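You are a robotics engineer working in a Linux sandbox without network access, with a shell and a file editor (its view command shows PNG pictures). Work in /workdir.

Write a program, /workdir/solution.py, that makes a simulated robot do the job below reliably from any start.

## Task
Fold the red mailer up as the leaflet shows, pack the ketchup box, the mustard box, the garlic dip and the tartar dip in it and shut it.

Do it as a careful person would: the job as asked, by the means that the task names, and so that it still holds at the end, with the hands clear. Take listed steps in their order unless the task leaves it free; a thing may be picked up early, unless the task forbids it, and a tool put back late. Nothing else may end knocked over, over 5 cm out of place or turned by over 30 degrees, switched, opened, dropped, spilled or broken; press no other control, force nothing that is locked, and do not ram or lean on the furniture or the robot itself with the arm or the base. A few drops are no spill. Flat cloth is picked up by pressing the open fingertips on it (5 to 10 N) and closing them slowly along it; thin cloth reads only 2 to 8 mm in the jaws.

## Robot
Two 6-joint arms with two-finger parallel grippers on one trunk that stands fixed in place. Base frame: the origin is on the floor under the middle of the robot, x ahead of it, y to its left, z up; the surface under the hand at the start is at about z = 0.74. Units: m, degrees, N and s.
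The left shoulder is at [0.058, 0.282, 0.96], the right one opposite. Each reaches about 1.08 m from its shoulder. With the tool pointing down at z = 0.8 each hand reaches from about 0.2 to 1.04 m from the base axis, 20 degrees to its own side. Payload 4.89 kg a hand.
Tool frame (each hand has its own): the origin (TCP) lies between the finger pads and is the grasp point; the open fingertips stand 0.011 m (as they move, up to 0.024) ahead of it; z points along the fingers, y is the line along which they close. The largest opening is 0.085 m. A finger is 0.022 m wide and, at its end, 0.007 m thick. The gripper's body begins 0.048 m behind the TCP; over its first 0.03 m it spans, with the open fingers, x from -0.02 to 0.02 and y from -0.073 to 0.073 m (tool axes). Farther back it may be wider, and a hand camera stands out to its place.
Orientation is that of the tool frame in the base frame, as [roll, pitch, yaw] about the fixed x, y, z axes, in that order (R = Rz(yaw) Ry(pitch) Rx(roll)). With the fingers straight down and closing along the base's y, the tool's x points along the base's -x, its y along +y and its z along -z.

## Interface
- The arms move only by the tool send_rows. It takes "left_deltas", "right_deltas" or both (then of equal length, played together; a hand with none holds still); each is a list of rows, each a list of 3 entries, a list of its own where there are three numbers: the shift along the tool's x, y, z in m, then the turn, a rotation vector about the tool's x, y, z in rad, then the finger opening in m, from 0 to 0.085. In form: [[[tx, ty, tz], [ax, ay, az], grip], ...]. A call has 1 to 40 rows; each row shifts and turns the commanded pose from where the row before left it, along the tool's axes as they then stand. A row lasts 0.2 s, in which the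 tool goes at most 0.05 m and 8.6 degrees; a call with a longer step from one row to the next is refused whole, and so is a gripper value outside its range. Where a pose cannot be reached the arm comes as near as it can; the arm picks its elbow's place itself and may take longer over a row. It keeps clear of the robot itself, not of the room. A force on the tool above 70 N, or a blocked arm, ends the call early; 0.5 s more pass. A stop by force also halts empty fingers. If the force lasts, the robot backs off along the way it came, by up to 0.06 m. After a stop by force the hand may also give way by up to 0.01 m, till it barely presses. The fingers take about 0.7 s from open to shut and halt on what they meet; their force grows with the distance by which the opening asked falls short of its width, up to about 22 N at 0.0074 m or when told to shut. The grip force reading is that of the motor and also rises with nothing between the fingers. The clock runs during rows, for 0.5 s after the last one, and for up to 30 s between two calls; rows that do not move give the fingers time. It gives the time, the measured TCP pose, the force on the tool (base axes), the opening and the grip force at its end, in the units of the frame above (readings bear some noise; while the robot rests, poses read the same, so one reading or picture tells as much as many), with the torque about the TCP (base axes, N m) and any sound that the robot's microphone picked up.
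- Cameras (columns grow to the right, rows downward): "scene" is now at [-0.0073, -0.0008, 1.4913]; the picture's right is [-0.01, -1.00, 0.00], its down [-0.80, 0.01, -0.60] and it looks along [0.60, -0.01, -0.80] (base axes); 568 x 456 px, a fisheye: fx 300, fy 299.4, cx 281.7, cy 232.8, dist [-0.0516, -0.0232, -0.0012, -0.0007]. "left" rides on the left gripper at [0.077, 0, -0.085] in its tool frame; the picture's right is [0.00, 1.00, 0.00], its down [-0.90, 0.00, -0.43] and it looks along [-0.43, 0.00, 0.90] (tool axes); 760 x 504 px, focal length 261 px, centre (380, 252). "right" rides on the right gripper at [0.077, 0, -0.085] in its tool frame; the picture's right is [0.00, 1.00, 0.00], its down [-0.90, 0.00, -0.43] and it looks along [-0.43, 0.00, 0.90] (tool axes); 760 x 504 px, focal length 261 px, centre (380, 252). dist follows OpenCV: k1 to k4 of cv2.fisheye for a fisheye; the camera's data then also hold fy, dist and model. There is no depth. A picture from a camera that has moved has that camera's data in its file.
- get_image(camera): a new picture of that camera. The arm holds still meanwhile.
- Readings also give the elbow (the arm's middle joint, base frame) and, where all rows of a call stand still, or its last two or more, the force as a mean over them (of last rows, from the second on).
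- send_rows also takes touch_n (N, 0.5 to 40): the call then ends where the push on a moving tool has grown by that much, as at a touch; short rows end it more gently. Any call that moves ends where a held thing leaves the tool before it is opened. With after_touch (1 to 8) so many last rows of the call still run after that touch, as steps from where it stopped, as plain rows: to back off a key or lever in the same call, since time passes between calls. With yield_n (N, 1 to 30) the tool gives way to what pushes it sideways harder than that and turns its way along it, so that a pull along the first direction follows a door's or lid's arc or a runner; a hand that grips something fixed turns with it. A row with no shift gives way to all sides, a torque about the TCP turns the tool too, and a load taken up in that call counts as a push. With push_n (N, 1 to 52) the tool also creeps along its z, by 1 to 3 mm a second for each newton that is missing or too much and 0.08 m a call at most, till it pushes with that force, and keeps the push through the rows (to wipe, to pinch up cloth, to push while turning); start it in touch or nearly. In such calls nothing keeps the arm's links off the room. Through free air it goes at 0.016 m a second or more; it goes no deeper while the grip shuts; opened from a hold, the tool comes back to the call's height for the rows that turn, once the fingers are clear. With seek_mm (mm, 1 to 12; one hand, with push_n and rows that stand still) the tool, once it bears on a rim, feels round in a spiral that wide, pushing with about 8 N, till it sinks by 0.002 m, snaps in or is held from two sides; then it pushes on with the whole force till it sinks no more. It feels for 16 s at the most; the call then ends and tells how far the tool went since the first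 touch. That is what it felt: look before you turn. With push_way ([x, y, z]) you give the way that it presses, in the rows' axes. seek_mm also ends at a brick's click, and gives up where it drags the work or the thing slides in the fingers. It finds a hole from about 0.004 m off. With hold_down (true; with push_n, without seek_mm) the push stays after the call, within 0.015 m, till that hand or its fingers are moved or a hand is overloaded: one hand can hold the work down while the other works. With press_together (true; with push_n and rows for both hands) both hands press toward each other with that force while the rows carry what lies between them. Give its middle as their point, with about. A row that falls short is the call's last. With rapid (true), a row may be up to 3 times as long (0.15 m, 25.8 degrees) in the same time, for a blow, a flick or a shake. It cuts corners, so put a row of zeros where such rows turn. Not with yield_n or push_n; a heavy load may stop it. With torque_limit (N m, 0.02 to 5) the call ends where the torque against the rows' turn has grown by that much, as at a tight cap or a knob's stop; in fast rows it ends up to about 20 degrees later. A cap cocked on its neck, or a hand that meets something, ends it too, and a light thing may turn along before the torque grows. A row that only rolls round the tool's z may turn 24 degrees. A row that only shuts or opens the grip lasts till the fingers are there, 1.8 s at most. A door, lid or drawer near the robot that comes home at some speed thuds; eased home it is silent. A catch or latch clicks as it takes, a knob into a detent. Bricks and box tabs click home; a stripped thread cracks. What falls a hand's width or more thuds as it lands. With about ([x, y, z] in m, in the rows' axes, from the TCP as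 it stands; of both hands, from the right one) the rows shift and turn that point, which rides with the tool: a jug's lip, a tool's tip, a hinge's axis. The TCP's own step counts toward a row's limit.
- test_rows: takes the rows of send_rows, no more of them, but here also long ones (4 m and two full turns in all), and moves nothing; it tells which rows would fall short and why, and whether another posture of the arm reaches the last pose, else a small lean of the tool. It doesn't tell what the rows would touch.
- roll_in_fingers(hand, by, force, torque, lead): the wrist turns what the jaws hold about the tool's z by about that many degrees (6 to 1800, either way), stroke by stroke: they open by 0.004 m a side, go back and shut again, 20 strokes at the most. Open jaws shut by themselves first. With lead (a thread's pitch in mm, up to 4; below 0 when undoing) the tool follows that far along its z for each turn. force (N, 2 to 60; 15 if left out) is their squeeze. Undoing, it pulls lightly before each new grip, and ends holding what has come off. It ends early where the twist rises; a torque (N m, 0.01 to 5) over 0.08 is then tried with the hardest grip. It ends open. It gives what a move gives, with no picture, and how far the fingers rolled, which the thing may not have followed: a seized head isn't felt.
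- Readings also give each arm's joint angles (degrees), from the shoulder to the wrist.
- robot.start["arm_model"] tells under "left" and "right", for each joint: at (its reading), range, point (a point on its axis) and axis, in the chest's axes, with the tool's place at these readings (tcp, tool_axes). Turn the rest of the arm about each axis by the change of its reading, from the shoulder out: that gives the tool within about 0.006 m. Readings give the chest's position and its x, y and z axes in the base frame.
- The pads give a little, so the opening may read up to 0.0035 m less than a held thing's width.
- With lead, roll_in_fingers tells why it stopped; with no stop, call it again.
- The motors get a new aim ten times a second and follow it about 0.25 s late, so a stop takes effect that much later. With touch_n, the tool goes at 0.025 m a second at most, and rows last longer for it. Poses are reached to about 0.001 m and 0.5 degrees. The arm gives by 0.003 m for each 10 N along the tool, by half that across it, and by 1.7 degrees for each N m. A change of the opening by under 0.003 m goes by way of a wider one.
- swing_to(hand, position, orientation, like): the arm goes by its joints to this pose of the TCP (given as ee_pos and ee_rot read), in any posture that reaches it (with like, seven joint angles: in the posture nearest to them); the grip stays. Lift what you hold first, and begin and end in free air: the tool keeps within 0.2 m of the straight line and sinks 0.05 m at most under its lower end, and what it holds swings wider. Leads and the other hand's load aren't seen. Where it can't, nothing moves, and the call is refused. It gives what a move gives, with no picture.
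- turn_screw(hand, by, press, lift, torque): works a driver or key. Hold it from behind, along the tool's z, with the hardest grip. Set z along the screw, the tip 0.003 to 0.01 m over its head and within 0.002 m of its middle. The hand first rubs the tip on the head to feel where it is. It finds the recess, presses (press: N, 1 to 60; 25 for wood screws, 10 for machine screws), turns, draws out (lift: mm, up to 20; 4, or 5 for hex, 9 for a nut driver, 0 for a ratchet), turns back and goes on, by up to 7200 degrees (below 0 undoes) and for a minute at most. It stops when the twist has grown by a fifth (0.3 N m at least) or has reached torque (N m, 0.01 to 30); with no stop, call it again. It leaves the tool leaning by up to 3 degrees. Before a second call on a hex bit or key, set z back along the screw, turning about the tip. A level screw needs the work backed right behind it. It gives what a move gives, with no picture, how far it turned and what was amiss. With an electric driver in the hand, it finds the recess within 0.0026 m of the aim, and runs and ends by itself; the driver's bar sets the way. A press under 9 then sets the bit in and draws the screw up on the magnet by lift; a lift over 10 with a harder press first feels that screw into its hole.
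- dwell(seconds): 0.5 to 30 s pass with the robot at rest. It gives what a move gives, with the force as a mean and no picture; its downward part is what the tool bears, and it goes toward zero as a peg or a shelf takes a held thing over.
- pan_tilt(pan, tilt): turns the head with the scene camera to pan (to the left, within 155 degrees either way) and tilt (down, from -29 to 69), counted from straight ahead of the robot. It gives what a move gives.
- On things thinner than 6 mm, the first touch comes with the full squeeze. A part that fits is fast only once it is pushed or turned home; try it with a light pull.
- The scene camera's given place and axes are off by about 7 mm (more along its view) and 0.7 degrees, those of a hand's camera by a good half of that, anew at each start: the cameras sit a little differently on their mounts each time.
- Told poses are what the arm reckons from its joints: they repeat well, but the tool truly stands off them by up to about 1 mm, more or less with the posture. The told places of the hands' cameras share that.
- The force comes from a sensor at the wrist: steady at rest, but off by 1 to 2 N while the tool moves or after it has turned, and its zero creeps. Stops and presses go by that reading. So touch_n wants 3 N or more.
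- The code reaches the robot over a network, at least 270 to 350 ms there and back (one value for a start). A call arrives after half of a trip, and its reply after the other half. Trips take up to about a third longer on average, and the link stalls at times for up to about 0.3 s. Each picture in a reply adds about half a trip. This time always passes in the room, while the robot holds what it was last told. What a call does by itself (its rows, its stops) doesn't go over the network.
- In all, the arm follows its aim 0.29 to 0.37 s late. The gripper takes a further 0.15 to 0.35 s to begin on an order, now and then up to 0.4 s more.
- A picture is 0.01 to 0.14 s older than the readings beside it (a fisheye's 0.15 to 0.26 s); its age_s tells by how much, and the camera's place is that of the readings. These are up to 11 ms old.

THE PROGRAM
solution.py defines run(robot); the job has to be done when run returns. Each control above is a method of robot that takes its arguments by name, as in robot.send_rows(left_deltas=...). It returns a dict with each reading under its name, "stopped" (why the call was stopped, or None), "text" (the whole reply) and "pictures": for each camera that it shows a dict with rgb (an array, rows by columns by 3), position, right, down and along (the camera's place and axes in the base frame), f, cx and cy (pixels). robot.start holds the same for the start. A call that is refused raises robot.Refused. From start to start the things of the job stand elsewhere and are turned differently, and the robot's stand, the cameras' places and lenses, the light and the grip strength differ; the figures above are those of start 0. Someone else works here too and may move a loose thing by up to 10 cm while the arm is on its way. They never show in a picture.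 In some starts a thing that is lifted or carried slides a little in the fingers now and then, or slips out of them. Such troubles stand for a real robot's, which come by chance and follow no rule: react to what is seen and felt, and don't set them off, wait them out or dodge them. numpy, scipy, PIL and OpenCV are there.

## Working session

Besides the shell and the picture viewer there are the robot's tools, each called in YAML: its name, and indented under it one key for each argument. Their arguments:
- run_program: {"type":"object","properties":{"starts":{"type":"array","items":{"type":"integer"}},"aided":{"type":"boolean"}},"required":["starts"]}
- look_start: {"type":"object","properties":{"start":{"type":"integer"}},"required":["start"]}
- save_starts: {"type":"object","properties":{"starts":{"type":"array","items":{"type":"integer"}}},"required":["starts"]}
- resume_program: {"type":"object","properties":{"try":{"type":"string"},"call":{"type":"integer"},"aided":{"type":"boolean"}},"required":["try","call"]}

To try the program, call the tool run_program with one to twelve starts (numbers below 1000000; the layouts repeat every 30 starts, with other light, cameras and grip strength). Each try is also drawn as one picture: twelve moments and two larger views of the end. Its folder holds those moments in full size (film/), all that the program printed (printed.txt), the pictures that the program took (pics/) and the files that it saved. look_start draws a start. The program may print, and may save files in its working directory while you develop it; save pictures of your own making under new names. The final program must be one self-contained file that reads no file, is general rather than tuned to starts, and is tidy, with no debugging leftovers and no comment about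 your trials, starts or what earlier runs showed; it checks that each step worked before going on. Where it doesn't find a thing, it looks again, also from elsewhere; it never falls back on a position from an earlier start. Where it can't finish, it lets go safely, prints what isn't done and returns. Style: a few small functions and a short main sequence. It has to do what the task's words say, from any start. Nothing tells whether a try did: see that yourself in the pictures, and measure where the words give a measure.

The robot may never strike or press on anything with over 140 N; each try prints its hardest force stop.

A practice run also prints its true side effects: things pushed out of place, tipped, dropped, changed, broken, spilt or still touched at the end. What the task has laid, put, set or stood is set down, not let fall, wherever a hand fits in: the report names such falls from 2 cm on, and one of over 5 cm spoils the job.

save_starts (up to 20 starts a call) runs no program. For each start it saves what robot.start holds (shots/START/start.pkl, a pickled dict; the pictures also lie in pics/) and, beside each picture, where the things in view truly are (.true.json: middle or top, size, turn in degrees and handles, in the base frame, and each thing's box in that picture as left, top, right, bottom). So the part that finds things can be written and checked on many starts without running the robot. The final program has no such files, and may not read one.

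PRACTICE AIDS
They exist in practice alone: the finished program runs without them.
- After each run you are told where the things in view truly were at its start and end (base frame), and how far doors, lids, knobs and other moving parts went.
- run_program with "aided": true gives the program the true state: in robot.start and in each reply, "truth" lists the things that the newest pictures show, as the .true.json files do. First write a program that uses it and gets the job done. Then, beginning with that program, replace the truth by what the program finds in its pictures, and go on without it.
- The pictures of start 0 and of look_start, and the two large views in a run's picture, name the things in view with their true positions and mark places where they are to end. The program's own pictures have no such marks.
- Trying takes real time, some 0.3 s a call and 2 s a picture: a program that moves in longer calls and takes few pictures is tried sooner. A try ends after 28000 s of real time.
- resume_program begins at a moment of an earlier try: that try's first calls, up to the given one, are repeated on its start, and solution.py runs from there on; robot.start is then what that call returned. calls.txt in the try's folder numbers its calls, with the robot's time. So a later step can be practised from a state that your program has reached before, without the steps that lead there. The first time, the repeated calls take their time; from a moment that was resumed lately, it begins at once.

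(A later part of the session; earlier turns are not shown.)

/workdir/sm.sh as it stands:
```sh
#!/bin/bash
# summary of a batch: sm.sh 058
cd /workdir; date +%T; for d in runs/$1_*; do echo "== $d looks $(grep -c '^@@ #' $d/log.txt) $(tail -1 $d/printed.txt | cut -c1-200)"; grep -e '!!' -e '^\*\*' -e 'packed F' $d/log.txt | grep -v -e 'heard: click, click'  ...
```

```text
truly, at the start (base frame, m): red mailer middle [0.495, 0.245, 0.741], turned -87.0 degrees; ketchup box middle [0.562, -0.336, 0.758], turned -94.0 degrees; red mailer inside top [0.499, 0.245, 0.743], turned -87.0 degrees; mustard box middle [0.478, -0.32, 0.758], turned -94.0 degrees; garlic dip middle [0.573, -0.201, 0.758], turned 176.0 degrees; tartar dip middle [0.489, -0.196, 0.758], turned 176.0 degrees; red mailer back wall middle [0.596, 0.25, 0.741], turned to -0.0 degrees (shut 90.0, open 0.0); red mailer right outer wall middle [0.502, 0.102, 0.741], turned to 0.0 degrees (shut 90.0, open 0.0); teal t-shirt middle [0.512, -0.569, 0.784], its own corners (two of the hem, then the upper outer ends) [[0.523, -0.638, 0.741], [0.519, -0.428, 0.749], [0.573, -0.515, 0.741], [0.562, -0.554, 0.741]], the middle of its top edge [0.584, -0.499, 0.741], 14% lying open; red mailer right back ear middle [0.601, 0.115, 0.741], turned to 0.0 degrees (shut 90.0, open 0.0); mailer leaflet middle [0.787, -0.194, 0.873], turned -99.0 degrees; red mailer right wall top middle [0.504, 0.064, 0.741], turned to 0.0 degrees (shut 90.0, open 0.0); red mailer front wall middle [0.394, 0.239, 0.741], turned to 0.0 degrees (shut 90.0, open 0.0); red mailer right front ear middle [0.402, 0.105, 0.741], turned to -0.0 degrees (shut 90.0, open 0.0); sampler tray middle [0.527, -0.268, 0.748], turned 176.0 degrees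; red mailer right inner wall middle [0.506, 0.027, 0.741], turned to 0.0 degrees (shut 90.0, open 0.0)
truly, at the end (base frame, m): red mailer middle [0.611, 0.224, 0.741], turned -91.0 degrees; red mailer left wall top middle [0.613, 0.329, 0.811], turned to 85.8 degrees (shut 90.0, open 0.0); red mailer right wall top middle [0.608, 0.119, 0.811], turned to 86.9 degrees (shut 90.0, open 0.0); red mailer left front ear middle [0.574, 0.33, 0.777], turned to 89.5 degrees (shut 90.0, open 0.0); red mailer right front ear middle [0.569, 0.12, 0.777], turned to 89.5 degrees (shut 90.0, open 0.0); red mailer left outer wall middle [0.613, 0.333, 0.776], turned to 89.6 degrees (shut 90.0, open 0.0); red mailer left lid wing middle [0.621, 0.321, 0.783], turned to 89.1 degrees (shut 90.0, open 0.0); red mailer right outer wall middle [0.608, 0.116, 0.776], turned to 89.6 degrees (shut 90.0, open 0.0); red mailer right lid wing middle [0.616, 0.127, 0.783], turned to 89.1 degrees (shut 90.0, open 0.0); red mailer left inner wall middle [0.613, 0.326, 0.777], turned to 93.6 degrees (shut 90.0, open 0.0); red mailer right inner wall middle [0.609, 0.123, 0.777], turned to 92.5 degrees (shut 90.0, open 0.0); red mailer lid middle [0.619, 0.224, 0.809], turned to 96.6 degrees (shut 90.0, open 0.0); red mailer tuck flap middle [0.551, 0.226, 0.777], turned to 82.2 degrees (shut 90.0, open 0.0); red mailer front wall middle [0.541, 0.226, 0.776], turned to 84.6 degrees (shut 90.0, open 0.0); red mailer back wall middle [0.681, 0.223, 0.776], turned to 84.7 degrees (shut 90.0, open 0.0); mailer leaflet middle [0.787, -0.194, 0.873], turned -99.0 degrees
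truly, parts that move: red mailer back wall turns from 90 (shut) to 0 (open) degrees: -0 at the start, -0 to 148.8 on the way, 84.7 at the end; red mailer right outer wall turns from 90 (shut) to 0 (open) degrees: 0 at the start, 0 to 92 on the way, 89.6 at the end; red mailer right back ear turns from 90 (shut) to 0 (open) degrees: 0 at the start, -29.8 to 158.3 on the way, 89.6 at the end; red mailer right wall top turns from 90 (shut) to 0 (open) degrees: 0 at the start, -2.7 to 88.2 on the way, 86.9 at the end; red mailer front wall turns from 90 (shut) to 0 (open) degrees: 0 at the start, 0 to 161.4 on the way, 84.6 at the end; red mailer right front ear turns from 90 (shut) to 0 (open) degrees: -0 at the start, -72.6 to 157.8 on the way, 89.5 at the end; red mailer right inner wall turns from 90 (shut) to 0 (open) degrees: 0 at the start, 0 to 110.7 on the way, 92.5 at the end; red mailer left outer wall turns from 90 (shut) to 0 (open) degrees: 0 at the start, -0.1 to 90.1 on the way, 89.6 at the end
The mailer is folded, packed and shut.

start 72: the program ran to its end; ended at 788 s after 359 calls; force stops 0; side effects: ms garlic was dropped, not set down; garlic dip was let fall 7 cm into its place; picture: runs/080_start72/film.png
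truly, at the start (base frame, m): red mailer middle [0.445, 0.242, 0.741], turned -85.0 degrees; ketchup box middle [0.404, -0.4, 0.758], turned 179.0 degrees; red mailer inside top [0.449, 0.243, 0.743], turned -85.0 degrees; mustard box middle [0.415, -0.315, 0.758], turned 179.0 degrees; garlic dip middle [0.539, -0.404, 0.758], turned 89.0 degrees; tartar dip middle [0.54, -0.32, 0.758], turned 89.0 degrees; red mailer right back ear middle [0.556, 0.117, 0.741], turned to 0.0 degrees (shut 90.0, open 0.0); red mailer right lid wing middle [0.657, 0.138, 0.741], turned to 0.0 degrees (shut 90.0, open 0.0); sampler tray middle [0.469, -0.361, 0.748], turned 89.0 degrees; red mailer back wall middle [0.546, 0.251, 0.741], turned to -0.0 degrees (shut 90.0, open 0.0); red mailer lid middle [0.645, 0.26, 0.741], turned to 0.0 degrees (shut 90.0, open 0.0); red mailer right outer wall middle [0.458, 0.1, 0.741], turned to 0.0 degrees (shut 90.0, open 0.0); red mailer right wall top middle [0.461, 0.062, 0.741], turned to 0.0 degrees (shut 90.0, open 0.0); mailer leaflet middle [0.734, -0.22, 0.873], turned -84.0 degrees; red mailer right inner wall middle [0.465, 0.025, 0.741], turned to 0.0 degrees (shut 90.0, open 0.0); red mailer tuck flap middle [0.74, 0.269, 0.741], turned to -0.0 degrees (shut 90.0, open 0.0)
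truly, at the end (base frame, m): red mailer middle [0.61, 0.222, 0.741], turned -92.0 degrees; red mailer left wall top middle [0.614, 0.327, 0.811], turned to 86.8 degrees (shut 90.0, open 0.0); red mailer right wall top middle [0.607, 0.117, 0.811], turned to 86.4 degrees (shut 90.0, open 0.0); red mailer left front ear middle [0.575, 0.328, 0.777], turned to 89.5 degrees (shut 90.0, open 0.0); red mailer right front ear middle [0.568, 0.118, 0.777], turned to 89.6 degrees (shut 90.0, open 0.0); red mailer left outer wall middle [0.614, 0.33, 0.776], turned to 89.6 degrees (shut 90.0, open 0.0); red mailer right outer wall middle [0.607, 0.113, 0.776], turned to 89.6 degrees (shut 90.0, open 0.0); red mailer left lid wing middle [0.621, 0.319, 0.783], turned to 89.1 degrees (shut 90.0, open 0.0); red mailer right lid wing middle [0.615, 0.124, 0.783], turned to 89.1 degrees (shut 90.0, open 0.0); red mailer left inner wall middle [0.614, 0.323, 0.777], turned to 92.6 degrees (shut 90.0, open 0.0); red mailer right inner wall middle [0.607, 0.121, 0.777], turned to 93.0 degrees (shut 90.0, open 0.0); red mailer lid middle [0.618, 0.222, 0.809], turned to 96.6 degrees (shut 90.0, open 0.0); red mailer tuck flap middle [0.55, 0.224, 0.776], turned to 82.2 degrees (shut 90.0, open 0.0); red mailer front wall middle [0.541, 0.224, 0.776], turned to 85.6 degrees (shut 90.0, open 0.0); red mailer back wall middle [0.68, 0.22, 0.776], turned to 84.6 degrees (shut 90.0, open 0.0); mailer leaflet middle [0.734, -0.22, 0.873], turned -84.0 degrees
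truly, parts that move: red mailer right back ear turns from 90 (shut) to 0 (open) degrees: 0 at the start, -34.5 to 154.6 on the way, 89.6 at the end; red mailer right lid wing turns from 90 (shut) to 0 (open) degrees: 0 at the start, 0 to 91.4 on the way, 89.1 at the end; red mailer back wall turns from 90 (shut) to 0 (open) degrees: -0 at the start, -0 to 150.1 on the way, 84.6 at the end; red mailer lid turns from 90 (shut) to 0 (open) degrees: 0 at the start, -38 to 96.6 on the way, 96.6 at the end; red mailer right outer wall turns from 90 (shut) to 0 (open) degrees: 0 at the start, -0.1 to 90.4 on the way, 89.6 at the end; red mailer right wall top turns from 90 (shut) to 0 (open) degrees: 0 at the start, -2.5 to 87.9 on the way, 86.4 at the end; red mailer right inner wall turns from 90 (shut) to 0 (open) degrees: 0 at the start, 0 to 110.9 on the way, 93 at the end; red mailer tuck flap turns from 90 (shut) to 0 (open) degrees: -0 at the start, -0 to 97.3 on the way, 82.2 at the end
The mailer is folded, packed and shut.

start 58: the program ran to its end; ended at 40 s after 21 calls; force stops 0; side effects: none; picture: runs/080_start58/film.png
truly, at the start (base frame, m): red mailer middle [0.57, 0.299, 0.741], turned 27.0 degrees; ketchup box middle [0.58, -0.271, 0.758], turned -106.0 degrees; red mailer inside top [0.568, 0.303, 0.743], turned 27.0 degrees; mustard box middle [0.501, -0.239, 0.758], turned -106.0 degrees; garlic dip middle [0.619, -0.142, 0.758], turned 164.0 degrees; tartar dip middle [0.538, -0.119, 0.758], turned 164.0 degrees; mailer leaflet middle [0.847, -0.058, 0.873], turned -100.0 degrees; sampler tray middle [0.559, -0.198, 0.748], turned 164.0 degrees; red mailer right front ear middle [0.735, 0.273, 0.741], turned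 to -0.0 degrees (shut 90.0, open 0.0); red mailer front wall middle [0.616, 0.21, 0.741], turned to 0.0 degrees (shut 90.0, open 0.0); red mailer right outer wall middle [0.696, 0.365, 0.741], turned to 0.0 degrees (shut 90.0, open 0.0); red mailer right wall top middle [0.73, 0.383, 0.741], turned to 0.0 degrees (shut 90.0, open 0.0); red mailer right inner wall middle [0.763, 0.4, 0.741], turned to 0.0 degrees (shut 90.0, open 0.0); red mailer right back ear middle [0.643, 0.45, 0.741], turned to 0.0 degrees (shut 90.0, open 0.0); red mailer back wall middle [0.523, 0.389, 0.741], turned to -0.0 degrees (shut 90.0, open 0.0); red mailer left front ear middle [0.496, 0.149, 0.741], turned to -0.0 degrees (shut 90.0, open 0.0)
truly, at the end (base frame, m): red mailer middle [0.536, 0.262, 0.742], turned -10.0 degrees; ketchup box middle [0.58, -0.271, 0.758], turned -106.0 degrees; red mailer inside top [0.537, 0.266, 0.743], turned -10.0 degrees; mustard box middle [0.501, -0.239, 0.758], turned -106.0 degrees; garlic dip middle [0.619, -0.142, 0.758], turned 164.0 degrees; tartar dip middle [0.538, -0.119, 0.758], turned 164.0 degrees; red mailer left front ear middle [0.386, 0.187, 0.742], turned to 0.0 degrees (shut 90.0, open 0.0); red mailer left wall top middle [0.358, 0.293, 0.742], turned to 0.0 degrees (shut 90.0, open 0.0); red mailer left inner wall middle [0.321, 0.3, 0.742], turned to 0.0 degrees (shut 90.0, open 0.0); red mailer left outer wall middle [0.395, 0.287, 0.742], turned to 0.0 degrees (shut 90.0, open 0.0); red mailer right back ear middle [0.686, 0.337, 0.742], turned to 0.0 degrees (shut 90.0, open 0.0); red mailer right wall top middle [0.714, 0.231, 0.742], turned to 0.0 degrees (shut 90.0, open 0.0); red mailer right inner wall middle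 [0.751, 0.225, 0.742], turned to 0.0 degrees (shut 90.0, open 0.0); red mailer right outer wall middle [0.677, 0.238, 0.742], turned to 0.0 degrees (shut 90.0, open 0.0); red mailer left back ear middle [0.42, 0.384, 0.742], turned to 0.0 degrees (shut 90.0, open 0.0); red mailer front wall middle [0.519, 0.163, 0.742], turned to 0.0 degrees (shut 90.0, open 0.0)
truly, parts that move: red mailer right front ear turns from 90 (shut) to 0 (open) degrees: -0 at the start, -0 to -0 on the way, -0 at the end; red mailer front wall turns from 90 (shut) to 0 (open) degrees: 0 at the start, 0 to 0 on the way, 0 at the end; red mailer right outer wall turns from 90 (shut) to 0 (open) degrees: 0 at the start, 0 to 0 on the way, 0 at the end; red mailer right wall top turns from 90 (shut) to 0 (open) degrees: 0 at the start, 0 to 0 on the way, 0 at the end; red mailer right inner wall turns from 90 (shut) to 0 (open) degrees: 0 at the start, 0 to 0 on the way, 0 at the end; red mailer right back ear turns from 90 (shut) to 0 (open) degrees: 0 at the start, 0 to 0 on the way, 0 at the end; red mailer back wall turns from 90 (shut) to 0 (open) degrees: -0 at the start, -0 to -0 on the way, -0 at the end; red mailer left front ear turns from 90 (shut) to 0 (open) degrees: -0 at the start, -0 to -0 on the way, 0 at the end
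Not done: folding the mailer up, packing the sauces, shutting the mailer (lay_out: out of reach).

start 75: the program ran to its end; ended at 790 s after 375 calls; force stops 0; side effects: ms tartar was dropped, not set down; tartar dip was let fall 9 cm into its place; picture: runs/080_start75/film.png
truly, at the start (base frame, m): red mailer middle [0.524, 0.151, 0.741], turned -122.0 degrees; ketchup box middle [0.496, -0.338, 0.758], turned -141.0 degrees; red mailer inside top [0.527, 0.149, 0.743], turned -122.0 degrees; mustard box middle [0.451, -0.265, 0.758], turned -141.0 degrees; garlic dip middle [0.603, -0.255, 0.758], turned 129.0 degrees; tartar dip middle [0.551, -0.19, 0.758], turned 129.0 degrees; red mailer back wall middle [0.61, 0.098, 0.741], turned to -0.0 degrees (shut 90.0, open 0.0); red mailer front wall middle [0.438, 0.205, 0.741], turned to 0.0 degrees (shut 90.0, open 0.0); red mailer left outer wall middle [0.599, 0.273, 0.741], turned to 0.0 degrees (shut 90.0, open 0.0); red mailer right outer wall middle [0.448, 0.03, 0.741], turned to 0.0 degrees (shut 90.0, open 0.0); red mailer left back ear middle [0.68, 0.213, 0.741], turned to 0.0 degrees (shut 90.0, open 0.0); red mailer right back ear middle [0.537, -0.016, 0.741], turned to 0.0 degrees (shut 90.0, open 0.0); red mailer left front ear middle [0.51, 0.319, 0.741], turned to -0.0 degrees (shut 90.0, open 0.0); red mailer left wall top middle [0.619, 0.305, 0.741], turned to 0.0 degrees (shut 90.0, open 0.0); red mailer lid middle [0.694, 0.045, 0.741], turned to 0.0 degrees (shut 90.0, open 0.0); red mailer right front ear middle [0.368, 0.089, 0.741], turned to -0.0 degrees (shut 90.0, open 0.0)
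truly, at the end (base frame, m): red mailer middle [0.61, 0.213, 0.741], turned -91.0 degrees; red mailer right wall top middle [0.608, 0.108, 0.811], turned to 86.4 degrees (shut 90.0, open 0.0); red mailer left wall top middle [0.612, 0.318, 0.811], turned to 86.0 degrees (shut 90.0, open 0.0); red mailer right front ear middle [0.569, 0.109, 0.777], turned to 89.6 degrees (shut 90.0, open 0.0); red mailer left front ear middle [0.573, 0.319, 0.777], turned to 89.6 degrees (shut 90.0, open 0.0); red mailer right lid wing middle [0.616, 0.116, 0.783], turned to 89.1 degrees (shut 90.0, open 0.0); red mailer right outer wall middle [0.608, 0.105, 0.776], turned to 89.6 degrees (shut 90.0, open 0.0); red mailer left lid wing middle [0.619, 0.31, 0.783], turned to 89.1 degrees (shut 90.0, open 0.0); red mailer left outer wall middle [0.612, 0.322, 0.776], turned to 89.6 degrees (shut 90.0, open 0.0); red mailer right inner wall middle [0.608, 0.112, 0.777], turned to 93.0 degrees (shut 90.0, open 0.0); red mailer left inner wall middle [0.612, 0.315, 0.777], turned to 93.4 degrees (shut 90.0, open 0.0); red mailer lid middle [0.618, 0.213, 0.809], turned to 96.1 degrees (shut 90.0, open 0.0); red mailer tuck flap middle [0.55, 0.214, 0.778], turned to 82.7 degrees (shut 90.0, open 0.0); red mailer front wall middle [0.541, 0.214, 0.776], turned to 86.1 degrees (shut 90.0, open 0.0); red mailer back wall middle [0.68, 0.212, 0.776], turned to 84.6 degrees (shut 90.0, open 0.0); sampler tray middle [0.522, -0.266, 0.748], turned 128.0 degrees
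truly, parts that move: red mailer back wall turns from 90 (shut) to 0 (open) degrees: -0 at the start, -0 to 149.2 on the way, 84.6 at the end; red mailer front wall turns from 90 (shut) to 0 (open) degrees: 0 at the start, 0 to 161 on the way, 86.1 at the end; red mailer left outer wall turns from 90 (shut) to 0 (open) degrees: 0 at the start, -0.1 to 90 on the way, 89.6 at the end; red mailer right outer wall turns from 90 (shut) to 0 (open) degrees: 0 at the start, 0 to 91.2 on the way, 89.6 at the end; red mailer left back ear turns from 90 (shut) to 0 (open) degrees: 0 at the start, -31.4 to 160.5 on the way, 89.6 at the end; red mailer right back ear turns from 90 (shut) to 0 (open) degrees: 0 at the start, -31.4 to 155.6 on the way, 89.6 at the end; red mailer left front ear turns from 90 (shut) to 0 (open) degrees: -0 at the start, -76.3 to 162.5 on the way, 89.6 at the end; red mailer left wall top turns from 90 (shut) to 0 (open) degrees: 0 at the start, -2.7 to 87.1 on the way, 86 at the end
The mailer is folded, packed and shut.
```

```bash
cd /workdir && ls && wc -l src/*.py && cat mk.sh && ./sm.sh 080
```

```text
__pycache__
cal.py
dev
dev_ok049
dry.py
dry2.py
dry3.py
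dry4.py
ed.py
lay.py
lg.sh
mk.sh
mkdrop.py
mont.py
pics
rect.py
rl.py
rs.py
runs
shots
sm.sh
solution.py
src
src_058
src_067
src_070
src_077
src_078
start0
th.py
top.py
vt.py
yw.py
z1.py
z2.py
z3.py
z4.py
  118 src/a_model.py
  131 src/b_see.py
  292 src/c_rig.py
  211 src/d_fold.py
  169 src/e_pack.py
   91 src/f_shut.py
   89 src/g_main.py
 1101 total
#!/bin/bash
cd /workdir; cat src/*.py "$@" > solution.py; python3 -m py_compile solution.py; date +%T
06:12:01
== runs/080_start58 looks 1 Not done: folding the mailer up, packing the sauces, shutting the mailer (lay_out: out of reach).
** scenario [('tar', -60)]
#11 28s survey |l[738,316,229] w0 F[-2,-1,-2] |r[329,214,203] w0 F[0,-1,1] !!right hand out of reach, : row 3 (row 3: the arm would meet the other arm; short by 0.025 m and 0.0 degrees) 
** #11 survey FAILED out of reach
** #11 lay_out FAILED out of reach
#14 32s survey |l[738,316,252] w0 F[-2,-2,-2] |r[330,214,216] w0 F[0,0,1] !!right hand out of reach, : row 1 (row 1: the arm would meet the other arm; short by 0.019 m and 0.0 degrees) 
** #14 survey FAILED out of reach
** #14 lay_out FAILED out of reach
#17 35s survey |l[739,316,268] w0 F[-2,-1,-2] |r[330,214,222] w0 F[0,0,1] !!right hand out of reach, : row 1 (row 1: the arm would meet the other arm; short by 0.022 m and 0.0 degrees) 
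** #17 survey FAILED out of reach
** #17 lay_out FAILED out of reach
== runs/080_start60 looks 24 The mailer is folded, packed and shut.
** scenario [('ket', -150)]
#241 508s move |r[0,-152,103] w56 F[-1,0,0] !!heard: thud ket=[468,68,750,-177,0]
** dropped
** #242 pack FAILED held thing left
packed False ketchup box
** #262 pack FAILED it has been moved
== runs/080_start61 looks 19 Not done: packing the sauces, shutting the mailer (pack ketchup box: it is not in sight).
** scenario [('ket', -118)]
** dropped
** #247 pack FAILED held thing left
packed False ketchup box
** #272 find_sauce FAILED it is not in sight
** #272 pack FAILED it is not in sight
packed False ketchup box
** #295 find_sauce FAILED it is not in sight
** #295 pack FAILED it is not in sight
packed False ketchup box
== runs/080_start62 looks 19 Not done: packing the sauces, shutting the mailer (pack ketchup box: it is not in sight).
** scenario [('ket', -92)]
** dropped
** #239 pack FAILED held thing left
packed False ketchup box
** #264 find_sauce FAILED it is not in sight
** #264 pack FAILED it is not in sight
packed False ketchup box
** #287 find_sauce FAILED it is not in sight
** #287 pack FAILED it is not in sight
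packed False ketchup box
== runs/080_start63 looks 24 The mailer is folded, packed and shut.
** scenario [('ket', -50)]
#238 530s move |r[-21,-423,57] w0 F[-1,0,-1] !!stopped in row 8 (right hand): the held thing left the tool ket=[490,-275,758,152,0]
** #238 pack FAILED stopped in row 8 (right hand): the held thing left the tool; the commanded pose is now the measured one
packed False ketchup box
== runs/080_start64 looks 19 Not done: packing the sauces, shutting the mailer (pack ketchup box: something is in the way of the fingers).
** scenario [('mus', -118)]
** #237 pack FAILED it has been moved
packed False ketchup box
** #255 pack FAILED something is in the way of the fingers
packed False ketchup box
** #273 pack FAILED something is in the way of the fingers
packed False ketchup box
== runs/080_start66 looks 23 The mailer is folded, packed and shut.
** scenario [('mus', -92)]
** dropped
** #261 pack FAILED held thing left
== runs/080_start67 looks 24 The mailer is folded, packed and shut.
** scenario [('mus', -30)]
** dropped
** #269 pack FAILED held thing left
** #319 pack FAILED it has been moved
packed False tartar dip
== runs/080_start69 looks 21 Not done: packing the sauces, shutting the mailer (pack garlic dip: it has been moved).
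** scenario [('gar', -118)]
#78 167s overfold |r[-24,-85,43] w0 F[-1,0,4] !!stopped in row 5 (left hand): the force on the tool passed its limit at 70 N  FW=138 LBE=-21 LFE=-10 M=[501,220,742,2,0] RBE=-21 RFE=-10
** #78 fold_front FAILED stopped in row 5 (left hand): the force on the tool passed its limit at 70 N (the readings are from after the stop); the commanded pose is now the measured one
** dropped
** #296 pack FAILED held thing left
packed False garlic dip
** #312 pack FAILED it has been moved
packed False garlic dip
** #326 pack FAILED it has been moved
packed False garlic dip
== runs/080_start71 looks 23 The mailer is folded, packed and shut.
** scenario [('gar', -92)]
** dropped
** #290 pack FAILED held thing left
== runs/080_start72 looks 23 The mailer is folded, packed and shut.
** scenario [('gar', 0)]
** dropped
** #291 pack FAILED held thing left
== runs/080_start75 looks 24 The mailer is folded, packed and shut.
** scenario [('tar', 20)]
** #258 pack FAILED it has been moved
packed False mustard box
** dropped
** #329 pack FAILED held thing left
```

```bash
cd /workdir && cat src/a_model.py src/b_see.py
```

```text
"""Folds the red mailer, packs the four sauces in it and shuts it.

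Lengths are in mm and angles in degrees. Hand poses are given in the mailer's frame: its origin is on
the table under the middle of the mailer's floor, U points to the lid, V to the left and UP upward.
"""
import re
from contextlib import suppress
from dataclasses import dataclass, replace

import cv2
import numpy as np
from scipy.ndimage import map_coordinates
from scipy.spatial.transform import Rotation

U, V, UP = np.eye(3)
TABLE = 740.0
HANDS = ('left', 'right')
OUT = {'left': V, 'right': -V}
OTHER = {'left': 'right', 'right': 'left'}


class Failed(Exception):
    """A step did not come out as it should."""


# ---------------------------------------------------------------- geometry

def sin(a):
    return np.sin(np.radians(a))


def cos(a):
    return np.cos(np.radians(a))


def wrap(a, period=360):
    return (a + period / 2) % period - period / 2


def unit(v):
    return np.asarray(v, float) / np.linalg.norm(v, axis=-1, keepdims=True)


def turn(axis, a):
    return cv2.Rodrigues(unit(axis) * np.radians(a))[0]


def axes(z, x):
    """Tool axes with the fingers along z and the camera on the side x."""
    z = unit(z)
    x = unit(x - z * (x @ z))
    return np.column_stack([x, np.cross(z, x), z])


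def leaning(toward, a, camera):
    """Tool axes with the fingers down and the wrist leaning by a toward a level direction."""
    return turn(np.cross(UP, toward), a) @ axes(-UP, camera)


# ---------------------------------------------------------------- shapes of the things

class Shape:
    """Flat convex panels joined by creases. A state holds x, y, the top's z, yaw and each crease's angle."""

    def __init__(self, panels, thickness, colour, ground=None, stride=8):
        self.panels, self.half = panels, thickness / 2
        self.colour, self.ground, self.stride = colour, ground, stride

    def place(self, state):
        """Each panel's corners in the base frame, and the step from there to either of its faces."""
        frames = {None: (turn(UP, state['yaw']), np.array([state['x'], state['y'], state['z'] - self.half]))}
        placed = []
        for name, (parent, hinge, outline) in self.panels.items():
            R, t = frames[parent]
            if parent:
                fold = turn(np.cross(hinge, UP), state[name])
                R, t = R @ fold, t + R @ (hinge - fold @ hinge)
            frames[name] = R, t
            placed.append((np.array(outline) @ R[:, :2].T + t, R[:, 2] * self.half))
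        return placed

    def rim(self, state, gap=6):
        """Points along all the panels' edges, with each one's direction and step to the faces."""
        parts = []
        for (corners, step), (_, _, outline) in zip(self.place(state), self.panels.values()):
            lengths = np.linalg.norm(np.roll(outline, -1, 0) - outline, axis=1)
            marks = np.r_[0, np.cumsum(lengths)]
            share, edge = np.modf(np.interp(np.arange(gap / 2, marks[-1], gap), marks, np.arange(len(marks))))
            along = (np.roll(corners, -1, 0) - corners)[edge.astype(int)]
            parts.append((corners[edge.astype(int)] + along * share[:, None], unit(along), step + 0 * along))
        return [np.vstack(p) for p in zip(*parts)]


def mailer_panels():
    """Each panel of the flat blank: the panel it hangs on, where its crease lies, and its outline."""
    def mirrored(*half):
        return list(half) + [(u, -v) for u, v in reversed(half)]

    panels = {'floor': (None, None, mirrored((-66.5, 108.3), (66.5, 108.3))),
              'front': ('floor', U * -66.5, mirrored((-136, 105), (-66.5, 105))),
              'back': ('floor', U * 66.5, mirrored((66.5, 105), (135.3, 105))),
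              'lid': ('back', U * 135.3, mirrored((135.3, 97), (264.9, 97))),
              'flap': ('lid', U * 264.9, mirrored((264.9, 92), (306, 92), (321.5, 86), (327.3, 70)))}
    ear = [(69.5, 105), (69.5, 167), (118, 167), (131, 143), (133.5, 105)]
    for h in HANDS:
        for name, parent, hinge, outline in (
                ('front ear', 'front', 105, [(-u, v) for u, v in ear]),
                ('back ear', 'back', 105, ear),
                ('wing', 'lid', 97, [(258, 97), (237, 156.5), (192, 156.5), (166, 140), (147, 120), (138, 97)]),
                ('outer', 'floor', 108.3, [(-68, 108.3), (-68, 177.3), (68, 177.3), (68, 108.3)]),
                ('top', f'{h} outer', 177.3, [(-66, 177.3), (-64, 184), (64, 184), (66, 177.3)]),
                ('inner', f'{h} top', 184, [(-64, 184), (-62, 251.5), (62, 251.5), (64, 184)])):
            panels[f'{h} {name}'] = (parent, OUT[h] * hinge, [(u, v * OUT[h][1]) for u, v in outline])
    return panels


MAILER = Shape(mailer_panels(), 3, 'red', ground='wood', stride=16)
CREASES = list(MAILER.panels)[1:]


# ---------------------------------------------------------------- seeing

# Bounds of log(red / green) and log(green / blue), counted from those of the table top.
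COLOURS = {'wood': [(-0.12, -0.14), (0.2, 0.3)], 'red': [(0.28, -0.6), (9, 0.3)],
           'yellow': [(-0.3, 0.35), (0.4, 9)], 'green': [(-9, -0.05), (-0.4, 9)],
           'blue': [(-9, -9), (-0.3, -0.55)]}


class View:
    """A picture with its camera. mounts holds how far each camera sits off its told place."""

    def __init__(self, name, picture, mounts):
        self.name, self.camera, self.mounts = name, picture, mounts
        self.centre = np.array(picture['position']) * 1000
        self.axes = np.column_stack([picture[k] for k in ('right', 'down', 'along')])
        rgb = cv2.GaussianBlur(np.float32(picture['rgb']), (0, 0), 0.8) + 6
        chroma = np.log(rgb[..., :2] / rgb[..., 1:])
        woody = (abs(chroma - (0.2, 0.38)) < 0.2).all(-1) & (rgb[..., 1] > 60)
        chroma -= np.median(chroma[woody], 0) if woody.mean() > 0.02 else (0.2, 0.3)
        red, green, blue = cv2.split(rgb)
        chroma[(red > 255) & (green > np.maximum(215, blue + 18)) & (blue > 120)] = 0  # overexposed wood
        self.colour = {k: np.minimum(chroma - low, high - chroma).min(-1) for k, (low, high) in COLOURS.items()}
        self.votes = {k: np.float32(c > 0) - (self.colour['wood'] > 0) for k, c in self.colour.items()}

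    def project(self, points, state=None):
        mount = np.array([(state or {}).get((self.name, i), self.mounts.get((self.name, i), 0.0)) for i in range(6)])
        seen = ((points - self.centre) @ self.axes - mount[:3]) @ cv2.Rodrigues(np.radians(mount[3:]))[0]
        c = self.camera
        flat = seen[..., :2] / np.maximum(seen[..., 2:], 10)
        if 'dist' in c:
            r = np.linalg.norm(flat, axis=-1, keepdims=True) + 1e-9
            flat *= np.arctan(r) * np.polyval([*c['dist'][::-1], 1], np.arctan(r) ** 2) / r
        return flat * (c['f'], c.get('fy', c['f'])) + (c['cx'], c['cy'])

    def silhouette(self, shape, state):
        mask = np.zeros(self.colour['red'].shape, np.uint8)
        for corners, step in shape.place(state):
            pixels = self.project(np.vstack([corners + step, corners - step]), state)
            cv2.fillConvexPoly(mask, cv2.convexHull(np.int32(pixels.round())), 1)
        return mask

    def contour(self, shape, state):
        """The rim's points that lie on the silhouette: their numbers, faces, pixels and outward normals."""
        points, along, step = shape.rim(state)
        pixels = self.project(points, state)
        normal = unit((self.project(points + along, state) - pixels + 1e-9)[:, ::-1] * (1, -1))
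        index = np.tile(np.arange(len(points)), 2)
        normal = np.vstack([normal, -normal])
        face = np.sign(((self.project(points + step, state) - pixels)[index] * normal).sum(1))[:, None]
        pixels = self.project(points[index] + face * step[index], state)
        beyond = pixels[:, None] + normal[:, None] * np.array([[1.5], [3], [5]])
        clear = (sample(self.silhouette(shape, state), beyond, 1) == 0).all(1)
        return index[clear], face[clear], pixels[clear], normal[clear]

    def edge_offsets(self, shape, pixels, normal, reach):
        """How far along its normal each point is from the nearest edge of the shape's colour."""
        s = np.arange(-reach, reach + 3.1, 0.5)
        line = pixels[:, None] + normal[:, None] * s[:, None]
        inside = sample(self.colour[shape.colour], line, np.nan)
        before, after = inside[:, :-6], inside[:, 1:-5]
        edge = (before > 0) & (after <= 0)
        if shape.ground:
            edge &= sample(self.colour[shape.ground], line[:, 6:], -1) > 0
        offsets = np.where(edge, s[:-6] + 0.5 * before / np.maximum(before - after, 1e-9), np.inf)
        return offsets[np.arange(len(offsets)), abs(offsets).argmin(1)]


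def sample(image, pixels, outside):
    return map_coordinates(image, [pixels[..., 1], pixels[..., 0]], order=1, cval=outside)


def fit(shape, views, state, slack, reaches=(14, 10, 7, 5, 3, 3)):
    """Moves the values named in slack, the more readily the more slack they have, till the outline lies on the edges seen."""
    keys, sigma = list(slack), np.array(list(slack.values()), float)
    start = np.array([state.get(k, 0.0) for k in keys])
    change = np.zeros(len(keys))

    def moved(by):
        return {**state, **dict(zip(keys, start + sigma * by))}

    def outward(trial, contours):
        points, _, step = shape.rim(trial)
        return np.concatenate([(view.project(points[i] + face * step[i], trial) * normal).sum(1)
                               for view, (i, face, _, normal) in zip(views, contours)])

    for reach in reaches:
        contours = [view.contour(shape, moved(change)) for view in views]
        offsets = np.concatenate([v.edge_offsets(shape, *c[2:], reach) for v, c in zip(views, contours)])
        found = np.isfinite(offsets)
        now = outward(moved(change), contours)
        slopes = np.array([outward(moved(change + d), contours) - now for d in np.eye(len(keys)) / 100])[:, found] * 100
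        update = np.zeros(len(keys))
        for _ in range(4):
            weighted = slopes / (1 + ((offsets[found] - update @ slopes) / (reach / 4)) ** 2)
            update = np.linalg.solve(weighted @ slopes.T + np.eye(len(keys)), weighted @ offsets[found] - change)
        change += update
    return moved(change)


def agreement(shape, views, state, reach=2.5):
    """The share of the outline in plain sight that has an edge right on it."""
    hits = in_sight = 0
    for view in views:
        _, _, pixels, normal = view.contour(shape, state)
        hit = np.isfinite(view.edge_offsets(shape, pixels, normal, reach))
        plain = np.maximum(view.colour[shape.colour], view.colour[shape.ground]) if shape.ground else 1 + 0 * view.colour['red']
        hits += hit.sum()
        in_sight += (hit | (np.minimum(*[sample(plain, pixels + d * normal, -1) for d in (-3, 3)]) > 0)).sum()
    return hits / (in_sight + 5)


def overlap(shape, views, state):
    """Pixels of the shape's colour within its silhouette, less those of bare table."""
    return sum(cv2.sumElems(view.votes[shape.colour] * view.silhouette(shape, state))[0] for view in views)


def search(shape, views, state, span, yaws):
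    """The best of the turns, each at the place within span where the most of the shape shows its colour."""
    home = {**state, 'x': 0, 'y': 0, 'yaw': 0}
    points = np.vstack([0.88 * corners + 0.12 * corners.mean(0) + step for corners, step in shape.place(home)])
    steps = np.arange(-span, span + 1, shape.stride)
    spots = np.array([(state['x'] + a, state['y'] + b, 0) for a in steps for b in steps])
    votes = [cv2.GaussianBlur(view.votes[shape.colour], (0, 0), 2) for view in views]
    best = []
    for yaw in yaws:
        placed = spots[:, None] + points @ turn(UP, yaw).T
        x, y, _ = spots[sum(sample(v, view.project(placed), 0).sum(1) for view, v in zip(views, votes)).argmax()]
        best.append({**state, 'x': x, 'y': y, 'yaw': wrap(yaw)})
    return max(best, key=lambda trial: overlap(shape, views, trial))
```

```bash
cd /workdir && cat src/c_rig.py
```

```text
# ---------------------------------------------------------------- moving

@dataclass
class Tip:
    """A hand's pose: the point between its fingertips, its axes, its opening and whether it squeezes."""
    p: np.ndarray
    R: np.ndarray
    w: float = 0
    squeeze: bool = False

    def __add__(self, shift):
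        return replace(self, p=np.add(self.p, shift))

    def back(self, by):
        return self + self.R[:, 2] * -by

    def lead(self):
        """How far the fingertips stand ahead of the TCP."""
        return np.sqrt(57.5 ** 2 - (self.w / 2 - 5.7) ** 2) - 33.5


def rotation_between(a, b):
    return Rotation.from_matrix(a.R.T @ b.R).as_rotvec()


def blend(a, b, t):
    return Tip(a.p + (b.p - a.p) * t, a.R @ cv2.Rodrigues(rotation_between(a, b) * t)[0], a.w + (b.w - a.w) * t, b.squeeze)


def row(a, b):
    opening = 0.0 if b.squeeze else float(np.clip(b.w, 0, 85)) / 1000
    return [(a.R.T @ (b.p - a.p) / 1000).tolist(), rotation_between(a, b).tolist(), opening]


class Rig:
    """The robot, with what it knows of the mailer. aim holds the commanded TCP poses in the base frame."""

    def __init__(self, robot):
        self.robot, self.reply, self.mounts, self.clicks = robot, robot.start, {}, 0
        self.mailer = {'x': 0, 'y': 0, 'z': TABLE + 3, 'yaw': 0, **dict.fromkeys(CREASES, 0)}
        self.aim = {h: self.tcp(h) for h in HANDS}

    def learn(self, state):
        self.mailer = {k: state[k] for k in self.mailer}
        self.mounts.update({k: value for k, value in state.items() if k not in self.mailer})

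    def frame(self):
        return turn(UP, self.mailer['yaw']), np.array([self.mailer['x'], self.mailer['y'], TABLE])

    def to_base(self, tip):
        R, origin = self.frame()
        return replace(tip, p=origin + R @ tip.p, R=R @ tip.R).back(tip.lead())

    def to_mailer(self, tcp):
        R, origin = self.frame()
        return replace(tcp, p=R.T @ (tcp.p - origin), R=R.T @ tcp.R).back(-tcp.lead())

    def tcp(self, h):
        R = Rotation.from_euler('xyz', self.reply[f'{h}_ee_rot'], degrees=True).as_matrix()
        return Tip(np.array(self.reply[f'{h}_ee_pos']) * 1000, R, min(self.reply[f'{h}_width'] * 1000, 85))

    def at(self, h):
        return self.to_mailer(self.aim[h])

    def measured(self, h):
        return self.to_mailer(self.tcp(h))

    def force(self, h):
        return self.frame()[0].T @ self.reply[f'{h}_contact_force']

    def view(self, camera):
        return View(camera, self.robot.get_image(camera=camera)['pictures'][camera], self.mounts)

    def move(self, paths, speed=200, spin=40, touch=None):
        """Takes each hand through its poses, all in step. Tells whether a touch of that force ended it."""
        paths = {h: [path] if isinstance(path, Tip) else path for h, path in paths.items()}
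        last, poses = self.aim, []
        for i in range(max(map(len, paths.values()))):
            goal = {h: self.to_base(path[min(i, len(path) - 1)]) for h, path in paths.items()}
            seconds = max(max(np.linalg.norm(goal[h].p - last[h].p) / speed, abs(goal[h].w - last[h].w) / 100,
                              np.degrees(np.linalg.norm(rotation_between(last[h], goal[h]))) / spin) for h in goal)
            n = int(seconds / 0.2 - 1e-6) + 1
            poses += [{h: blend(last[h], goal[h], (k + 1) / n) for h in goal} for k in range(n)]
            last = goal
        return self.send(poses, **({'touch_n': touch} if touch else {}))

    def send(self, poses, **options):
        for _ in range(8):
            part = [self.aim] + poses[:40]
            rows = {f'{h}_deltas': [row(a[h], b[h]) for a, b in zip(part, part[1:])] for h in poses[0]}
            try:
                self.reply = self.robot.send_rows(**rows, **options)
            except self.robot.Refused as refusal:
                raise Failed(refusal) from None
            self.clicks += self.reply['text'].count('click')
            stop = self.reply['stopped'] or ('out of reach' in self.reply['text'] and 'out of reach')
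            if stop:
                meant = {**self.aim, **part[-1]}
                self.aim = {h: replace(self.tcp(h), w=a.w, squeeze=a.squeeze) for h, a in meant.items()}
                if 'as was asked' in stop:
                    return True
                # Card that slides off a pushing finger also counts as a held thing leaving.
                if 'held thing left' not in stop or any(a.squeeze and not self.holds(h) for h, a in self.aim.items()):
                    raise Failed(stop)
                poses = [{**meant, **pose} for pose in poses[int(re.search(r'row (\d+)', stop + ' row 1')[1]) - 1:]]
                poses[:0] = [{h: blend(replace(self.aim[h], w=a.w), a, t / 4) for h, a in poses[0].items()} for t in (1, 2, 3)]
            else:
                self.aim, poses = {**self.aim, **part[-1]}, poses[40:]
            if not poses:
                return False
        raise Failed('the move keeps stopping')

    def reaches(self, h, path):
        poses = [self.aim[h], *map(self.to_base, path)]
        return 'short' not in self.robot.test_rows(**{f'{h}_deltas': [row(a, b) for a, b in zip(poses, poses[1:])]})['text']

    def grip(self, hands, w, squeeze=False):
        """Sets the opening with the arms at rest. A squeeze has to find something to hold."""
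        self.send([{h: replace(self.aim[h], w=w, squeeze=squeeze) for h in hands}])
        for h in hands if squeeze else ():
            if not self.holds(h):
                raise Failed('the grip missed')
            self.aim[h].w = self.tcp(h).w

    def holds(self, h):
        return self.aim[h].squeeze and self.tcp(h).w > self.aim[h].w / 3


# ---------------------------------------------------------------- keeping track of the mailer

DOWN = axes(-UP, -U)
POSE_SLACK = {'x': 10, 'y': 10, 'yaw': 3}


def mount_slack(cameras):
    return {(c, i): size * (2 if c == 'scene' else 1) for c in cameras for i, size in enumerate((4, 4, 5, 0.4, 0.4, 0.4))}


def sweep(views, state, before, expected):
    """The likeliest angles of the creases that were to move. One that hardly shows stays as expected."""
    def merit(trial):
        return overlap(MAILER, views, trial) - 5 * sum(abs(trial[k] - a) for k, a in expected.items())

    shares = np.linspace(0, 1.1, 12)
    state = max(({**state, **{k: before[k] + t * (a - before[k]) for k, a in expected.items()}} for t in shares), key=merit)
    for k, a in expected.items():
        state = max([state] + [{**state, k: angle} for angle in (before[k], *shares * a)], key=merit)
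    return state


def read_mailer(views, before, expected):
    """The mailer's state in these views, after a step that should have brought some creases to the expected angles."""
    slack = {**POSE_SLACK, **{k: 2 if k in expected else 0.4 for k in CREASES if before[k] or k in expected}}

    def settle(guess):
        return fit(MAILER, views, sweep(views, fit(MAILER, views, guess, slack, (30, 24, 18, 14, 10, 7)), before, expected), slack)

    fits = [settle({**before, **expected})]
    if agreement(MAILER, views, fits[0]) < 0.7:
        fits += [settle(search(MAILER, views, guess, 130, guess['yaw'] + np.arange(-40, 41, 5)))
                 for guess in (before, {**before, **expected})]
    return max(fits, key=lambda s: agreement(MAILER, views, s))


def look(rig, expected=None):
    """Raises both hands beside the mailer and measures its place and its creases."""
    # Cut edges have the table's colour, so standing walls are seen from where the front one's foot shows.
    u = -65 if {**rig.mailer, **(expected or {})}['back'] > 20 else 40
    for height, spread in ((200, 170), (290, 150)):
        rig.move({h: Tip(U * u + OUT[h] * spread + UP * height, DOWN, rig.aim[h].w) for h in HANDS})
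        views = [rig.view(h) for h in HANDS]
        state = read_mailer(views, rig.mailer, expected or {})
        if agreement(MAILER, views, state) > 0.6:
            rig.mailer = state
            return views
    raise Failed('the mailer cannot be made out')


def confirm(rig, h):
    """A last glance from a hand that is about to touch: the mailer has to be where it was."""
    view = rig.view(h)
    state = fit(MAILER, [view], rig.mailer, POSE_SLACK, (14, 7, 4))
    if agreement(MAILER, [view], state) < 0.45 or max(abs(state[k] - rig.mailer[k]) for k in POSE_SLACK) > 7:
        raise Failed('the mailer has been moved')
    return view


def survey(rig):
    """Finds the flat blank anywhere on the table, and gives the views of all three cameras."""
    rig.mailer.update(x=0, y=0, yaw=0)
    for x, y, pan in ((480, 100, 12), (560, 220, 30), (420, -50, -10)):
        rig.move({h: [rig.at(h) + UP * max(0, 300 - rig.at(h).p[2]), Tip(OUT[h] * 230 + (x, y, 300), DOWN, 85)] for h in HANDS})
        rig.robot.pan_tilt(pan=pan, tilt=55)
        views = [rig.view(c) for c in ('scene', *HANDS)]
        state = search(MAILER, views[:1], {**rig.mailer, 'x': 550, 'y': y}, 400, np.arange(0, 360, 6))
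        state = fit(MAILER, views[:1], state, {'x': 30, 'y': 30, 'yaw': 10})
        state = fit(MAILER, views, state, {**POSE_SLACK, **mount_slack(v.name for v in views)}, (20, 14, 10, 7, 5, 3))
        if agreement(MAILER, views, state) > 0.7:
            rig.learn(state)
            return views
    raise Failed('the flat mailer is not in sight')


def calibrate(rig):
    """Learns how the cameras sit, from views of the flat blank with the wrists turned three ways."""
    views = []
    for camera in (-V, V, -U):
        rig.move({h: [Tip(U * 30 + OUT[h] * 150 + UP * 200, R, 85) for R in (DOWN, axes(-UP, camera))] for h in HANDS})
        views += [rig.view(h) for h in HANDS]
    views.append(rig.view('scene'))
    state = fit(MAILER, views, rig.mailer, {**POSE_SLACK, **mount_slack(v.name for v in views)}, (20, 14, 10, 7, 5, 3, 2, 2))
    if agreement(MAILER, views, state) < 0.85:
        raise Failed('the views of the blank disagree')
    rig.learn(state)


# ---------------------------------------------------------------- laying the blank out

BALANCE = U * 70
CELL = 5
GROUND = np.stack(np.meshgrid(np.arange(0, 1200, CELL), np.arange(-700, 900, CELL), TABLE, indexing='ij'), -1)[:, :, 0]


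def table_room(views, blank):
    """For each cell of GROUND, how far the bare table, or the blank on it, reaches to every side."""
    bare = np.zeros(GROUND.shape[:2], np.uint8)
    front = 0
    for view in views:
        pixels = view.project(GROUND)
        card = cv2.dilate(sample(view.silhouette(MAILER, blank), pixels, 0), np.ones((3, 3)))
        bare |= card | (sample(view.colour['wood'], pixels, -1) > 0)
        # The floor may have the table's colour, but the table's front edge shows as a step all across.
        light = np.log(np.dstack([sample(c, pixels, np.nan) for c in cv2.split(np.float32(view.camera['rgb']) + 6)]))
        light[cv2.dilate(card, np.ones((7, 7))) > 0] = np.nan
        stepped = (abs(light[2:] - light[:-2]).max(-1) > 0.2).sum(1) * CELL > 400
        front = max([front, *np.flatnonzero(stepped & (GROUND[1:-1, 0, 0] < blank['x'])) + 1])
    bare[:front + 1] = 0
    bare = cv2.medianBlur(bare, 5)
    return CELL * (cv2.distanceTransform(bare, cv2.DIST_L2, 3) - cv2.distanceTransform(1 - bare, cv2.DIST_L2, 3))


def work_place(views, blank):
    """Where the blank, lid away from the robot, has bare table all round it and on its way there."""
    room = table_room(views, blank)
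    rim = MAILER.rim({**blank, 'x': 0, 'y': 0, 'yaw': 0}, 25)[0] - BALANCE
    start = np.array([blank['x'], blank['y'], 0]) + turn(UP, blank['yaw']) @ BALANCE

    def crowding(points, margin):
        return np.max(margin - map_coordinates(room, ((points - GROUND[0, 0])[:, :2] / CELL).T, order=1), initial=0)

    def cost(place):
        way = np.vstack([start + t * (place + BALANCE - start) + rim @ turn(UP, blank['yaw'] * (1 - t)).T
                         for t in np.linspace(0.2, 1, 9)])
        fingers = place + np.array([(-160, -80, 0), (385, 0, 0), (0, 280, 0), (0, -280, 0), (130, -260, 0)])
        return crowding(way[way[:, 0] > place[0] - 100], 25) + 2 * crowding(fingers, 30) + np.linalg.norm(place - (460, 220, 0)) / 10

    # Far to the left, the right arm has little room between the left shoulder and the end of its reach.
    return min((np.array([x, y, 0]) for x in range(450, 571, 10) for y in range(150, 331, 10)
                if 450 + (y - 260) * 0.5 <= x <= 490 + (330 - y) * 1.2), key=cost)


def slide_blank(rig, goal, yaw):
    """Cages the blank between shut fingertips in two opposite inside corners and slides its BALANCE to the goal."""
    frame, origin = rig.frame()
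    shift, by = frame.T @ (goal - origin) * (1, 1, 0) - BALANCE, wrap(yaw - rig.mailer['yaw'])
    corner = max((U * u + V * v for u in (82.5, -82.5) for v in (181, -181)), key=lambda c: turn(UP, yaw - by / 2) @ c @ (1, 6, 0))
    apart = {h: turn(UP, by / 2) @ unit(corner) * OUT[h][1] for h in HANDS}
    # Tilted both ways, the fingertips glide on one corner and do not snag.
    cage = {h: Tip(corner * OUT[h][1] + UP * 1.2, leaning(apart[h], -10, apart[h]) @ turn(U, 7)) for h in HANDS}
    wide = {h: np.sign(corner) * OUT[h][1] * 9 for h in HANDS}
    rig.move({h: [cage[h] + wide[h] + UP * z for z in (120, 14)] for h in HANDS})
    confirm(rig, 'scene')
    rig.move({h: [cage[h] + wide[h], cage[h]] for h in HANDS}, speed=25)
    rig.move({h: [replace(cage[h], p=BALANCE + shift * t + turn(UP, by * t) @ (cage[h].p - BALANCE))
                  for t in np.linspace(0, 1, 16)] for h in HANDS}, speed=50)
    rig.move({h: [rig.at(h) + turn(UP, by) @ wide[h] + UP * z for z in (4, 120)] for h in HANDS})


def lay_out(rig):
    """Brings the flat blank to its work place."""
    views = survey(rig)
    place, yaw = work_place(views, rig.mailer), rig.mailer['yaw']
    frame, origin = rig.frame()
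    start = origin + frame @ BALANCE
    for t in np.linspace(0, 1, int(abs(yaw) / 56) + 2)[1:]:
        slide_blank(rig, start + t * (place + BALANCE - start), yaw * (1 - t))
        survey(rig)
    calibrate(rig)
    if np.hypot(rig.mailer['x'] - place[0], rig.mailer['y'] - place[1]) > 20 or abs(rig.mailer['yaw']) > 8:
        raise Failed('the blank did not follow the fingers')
```

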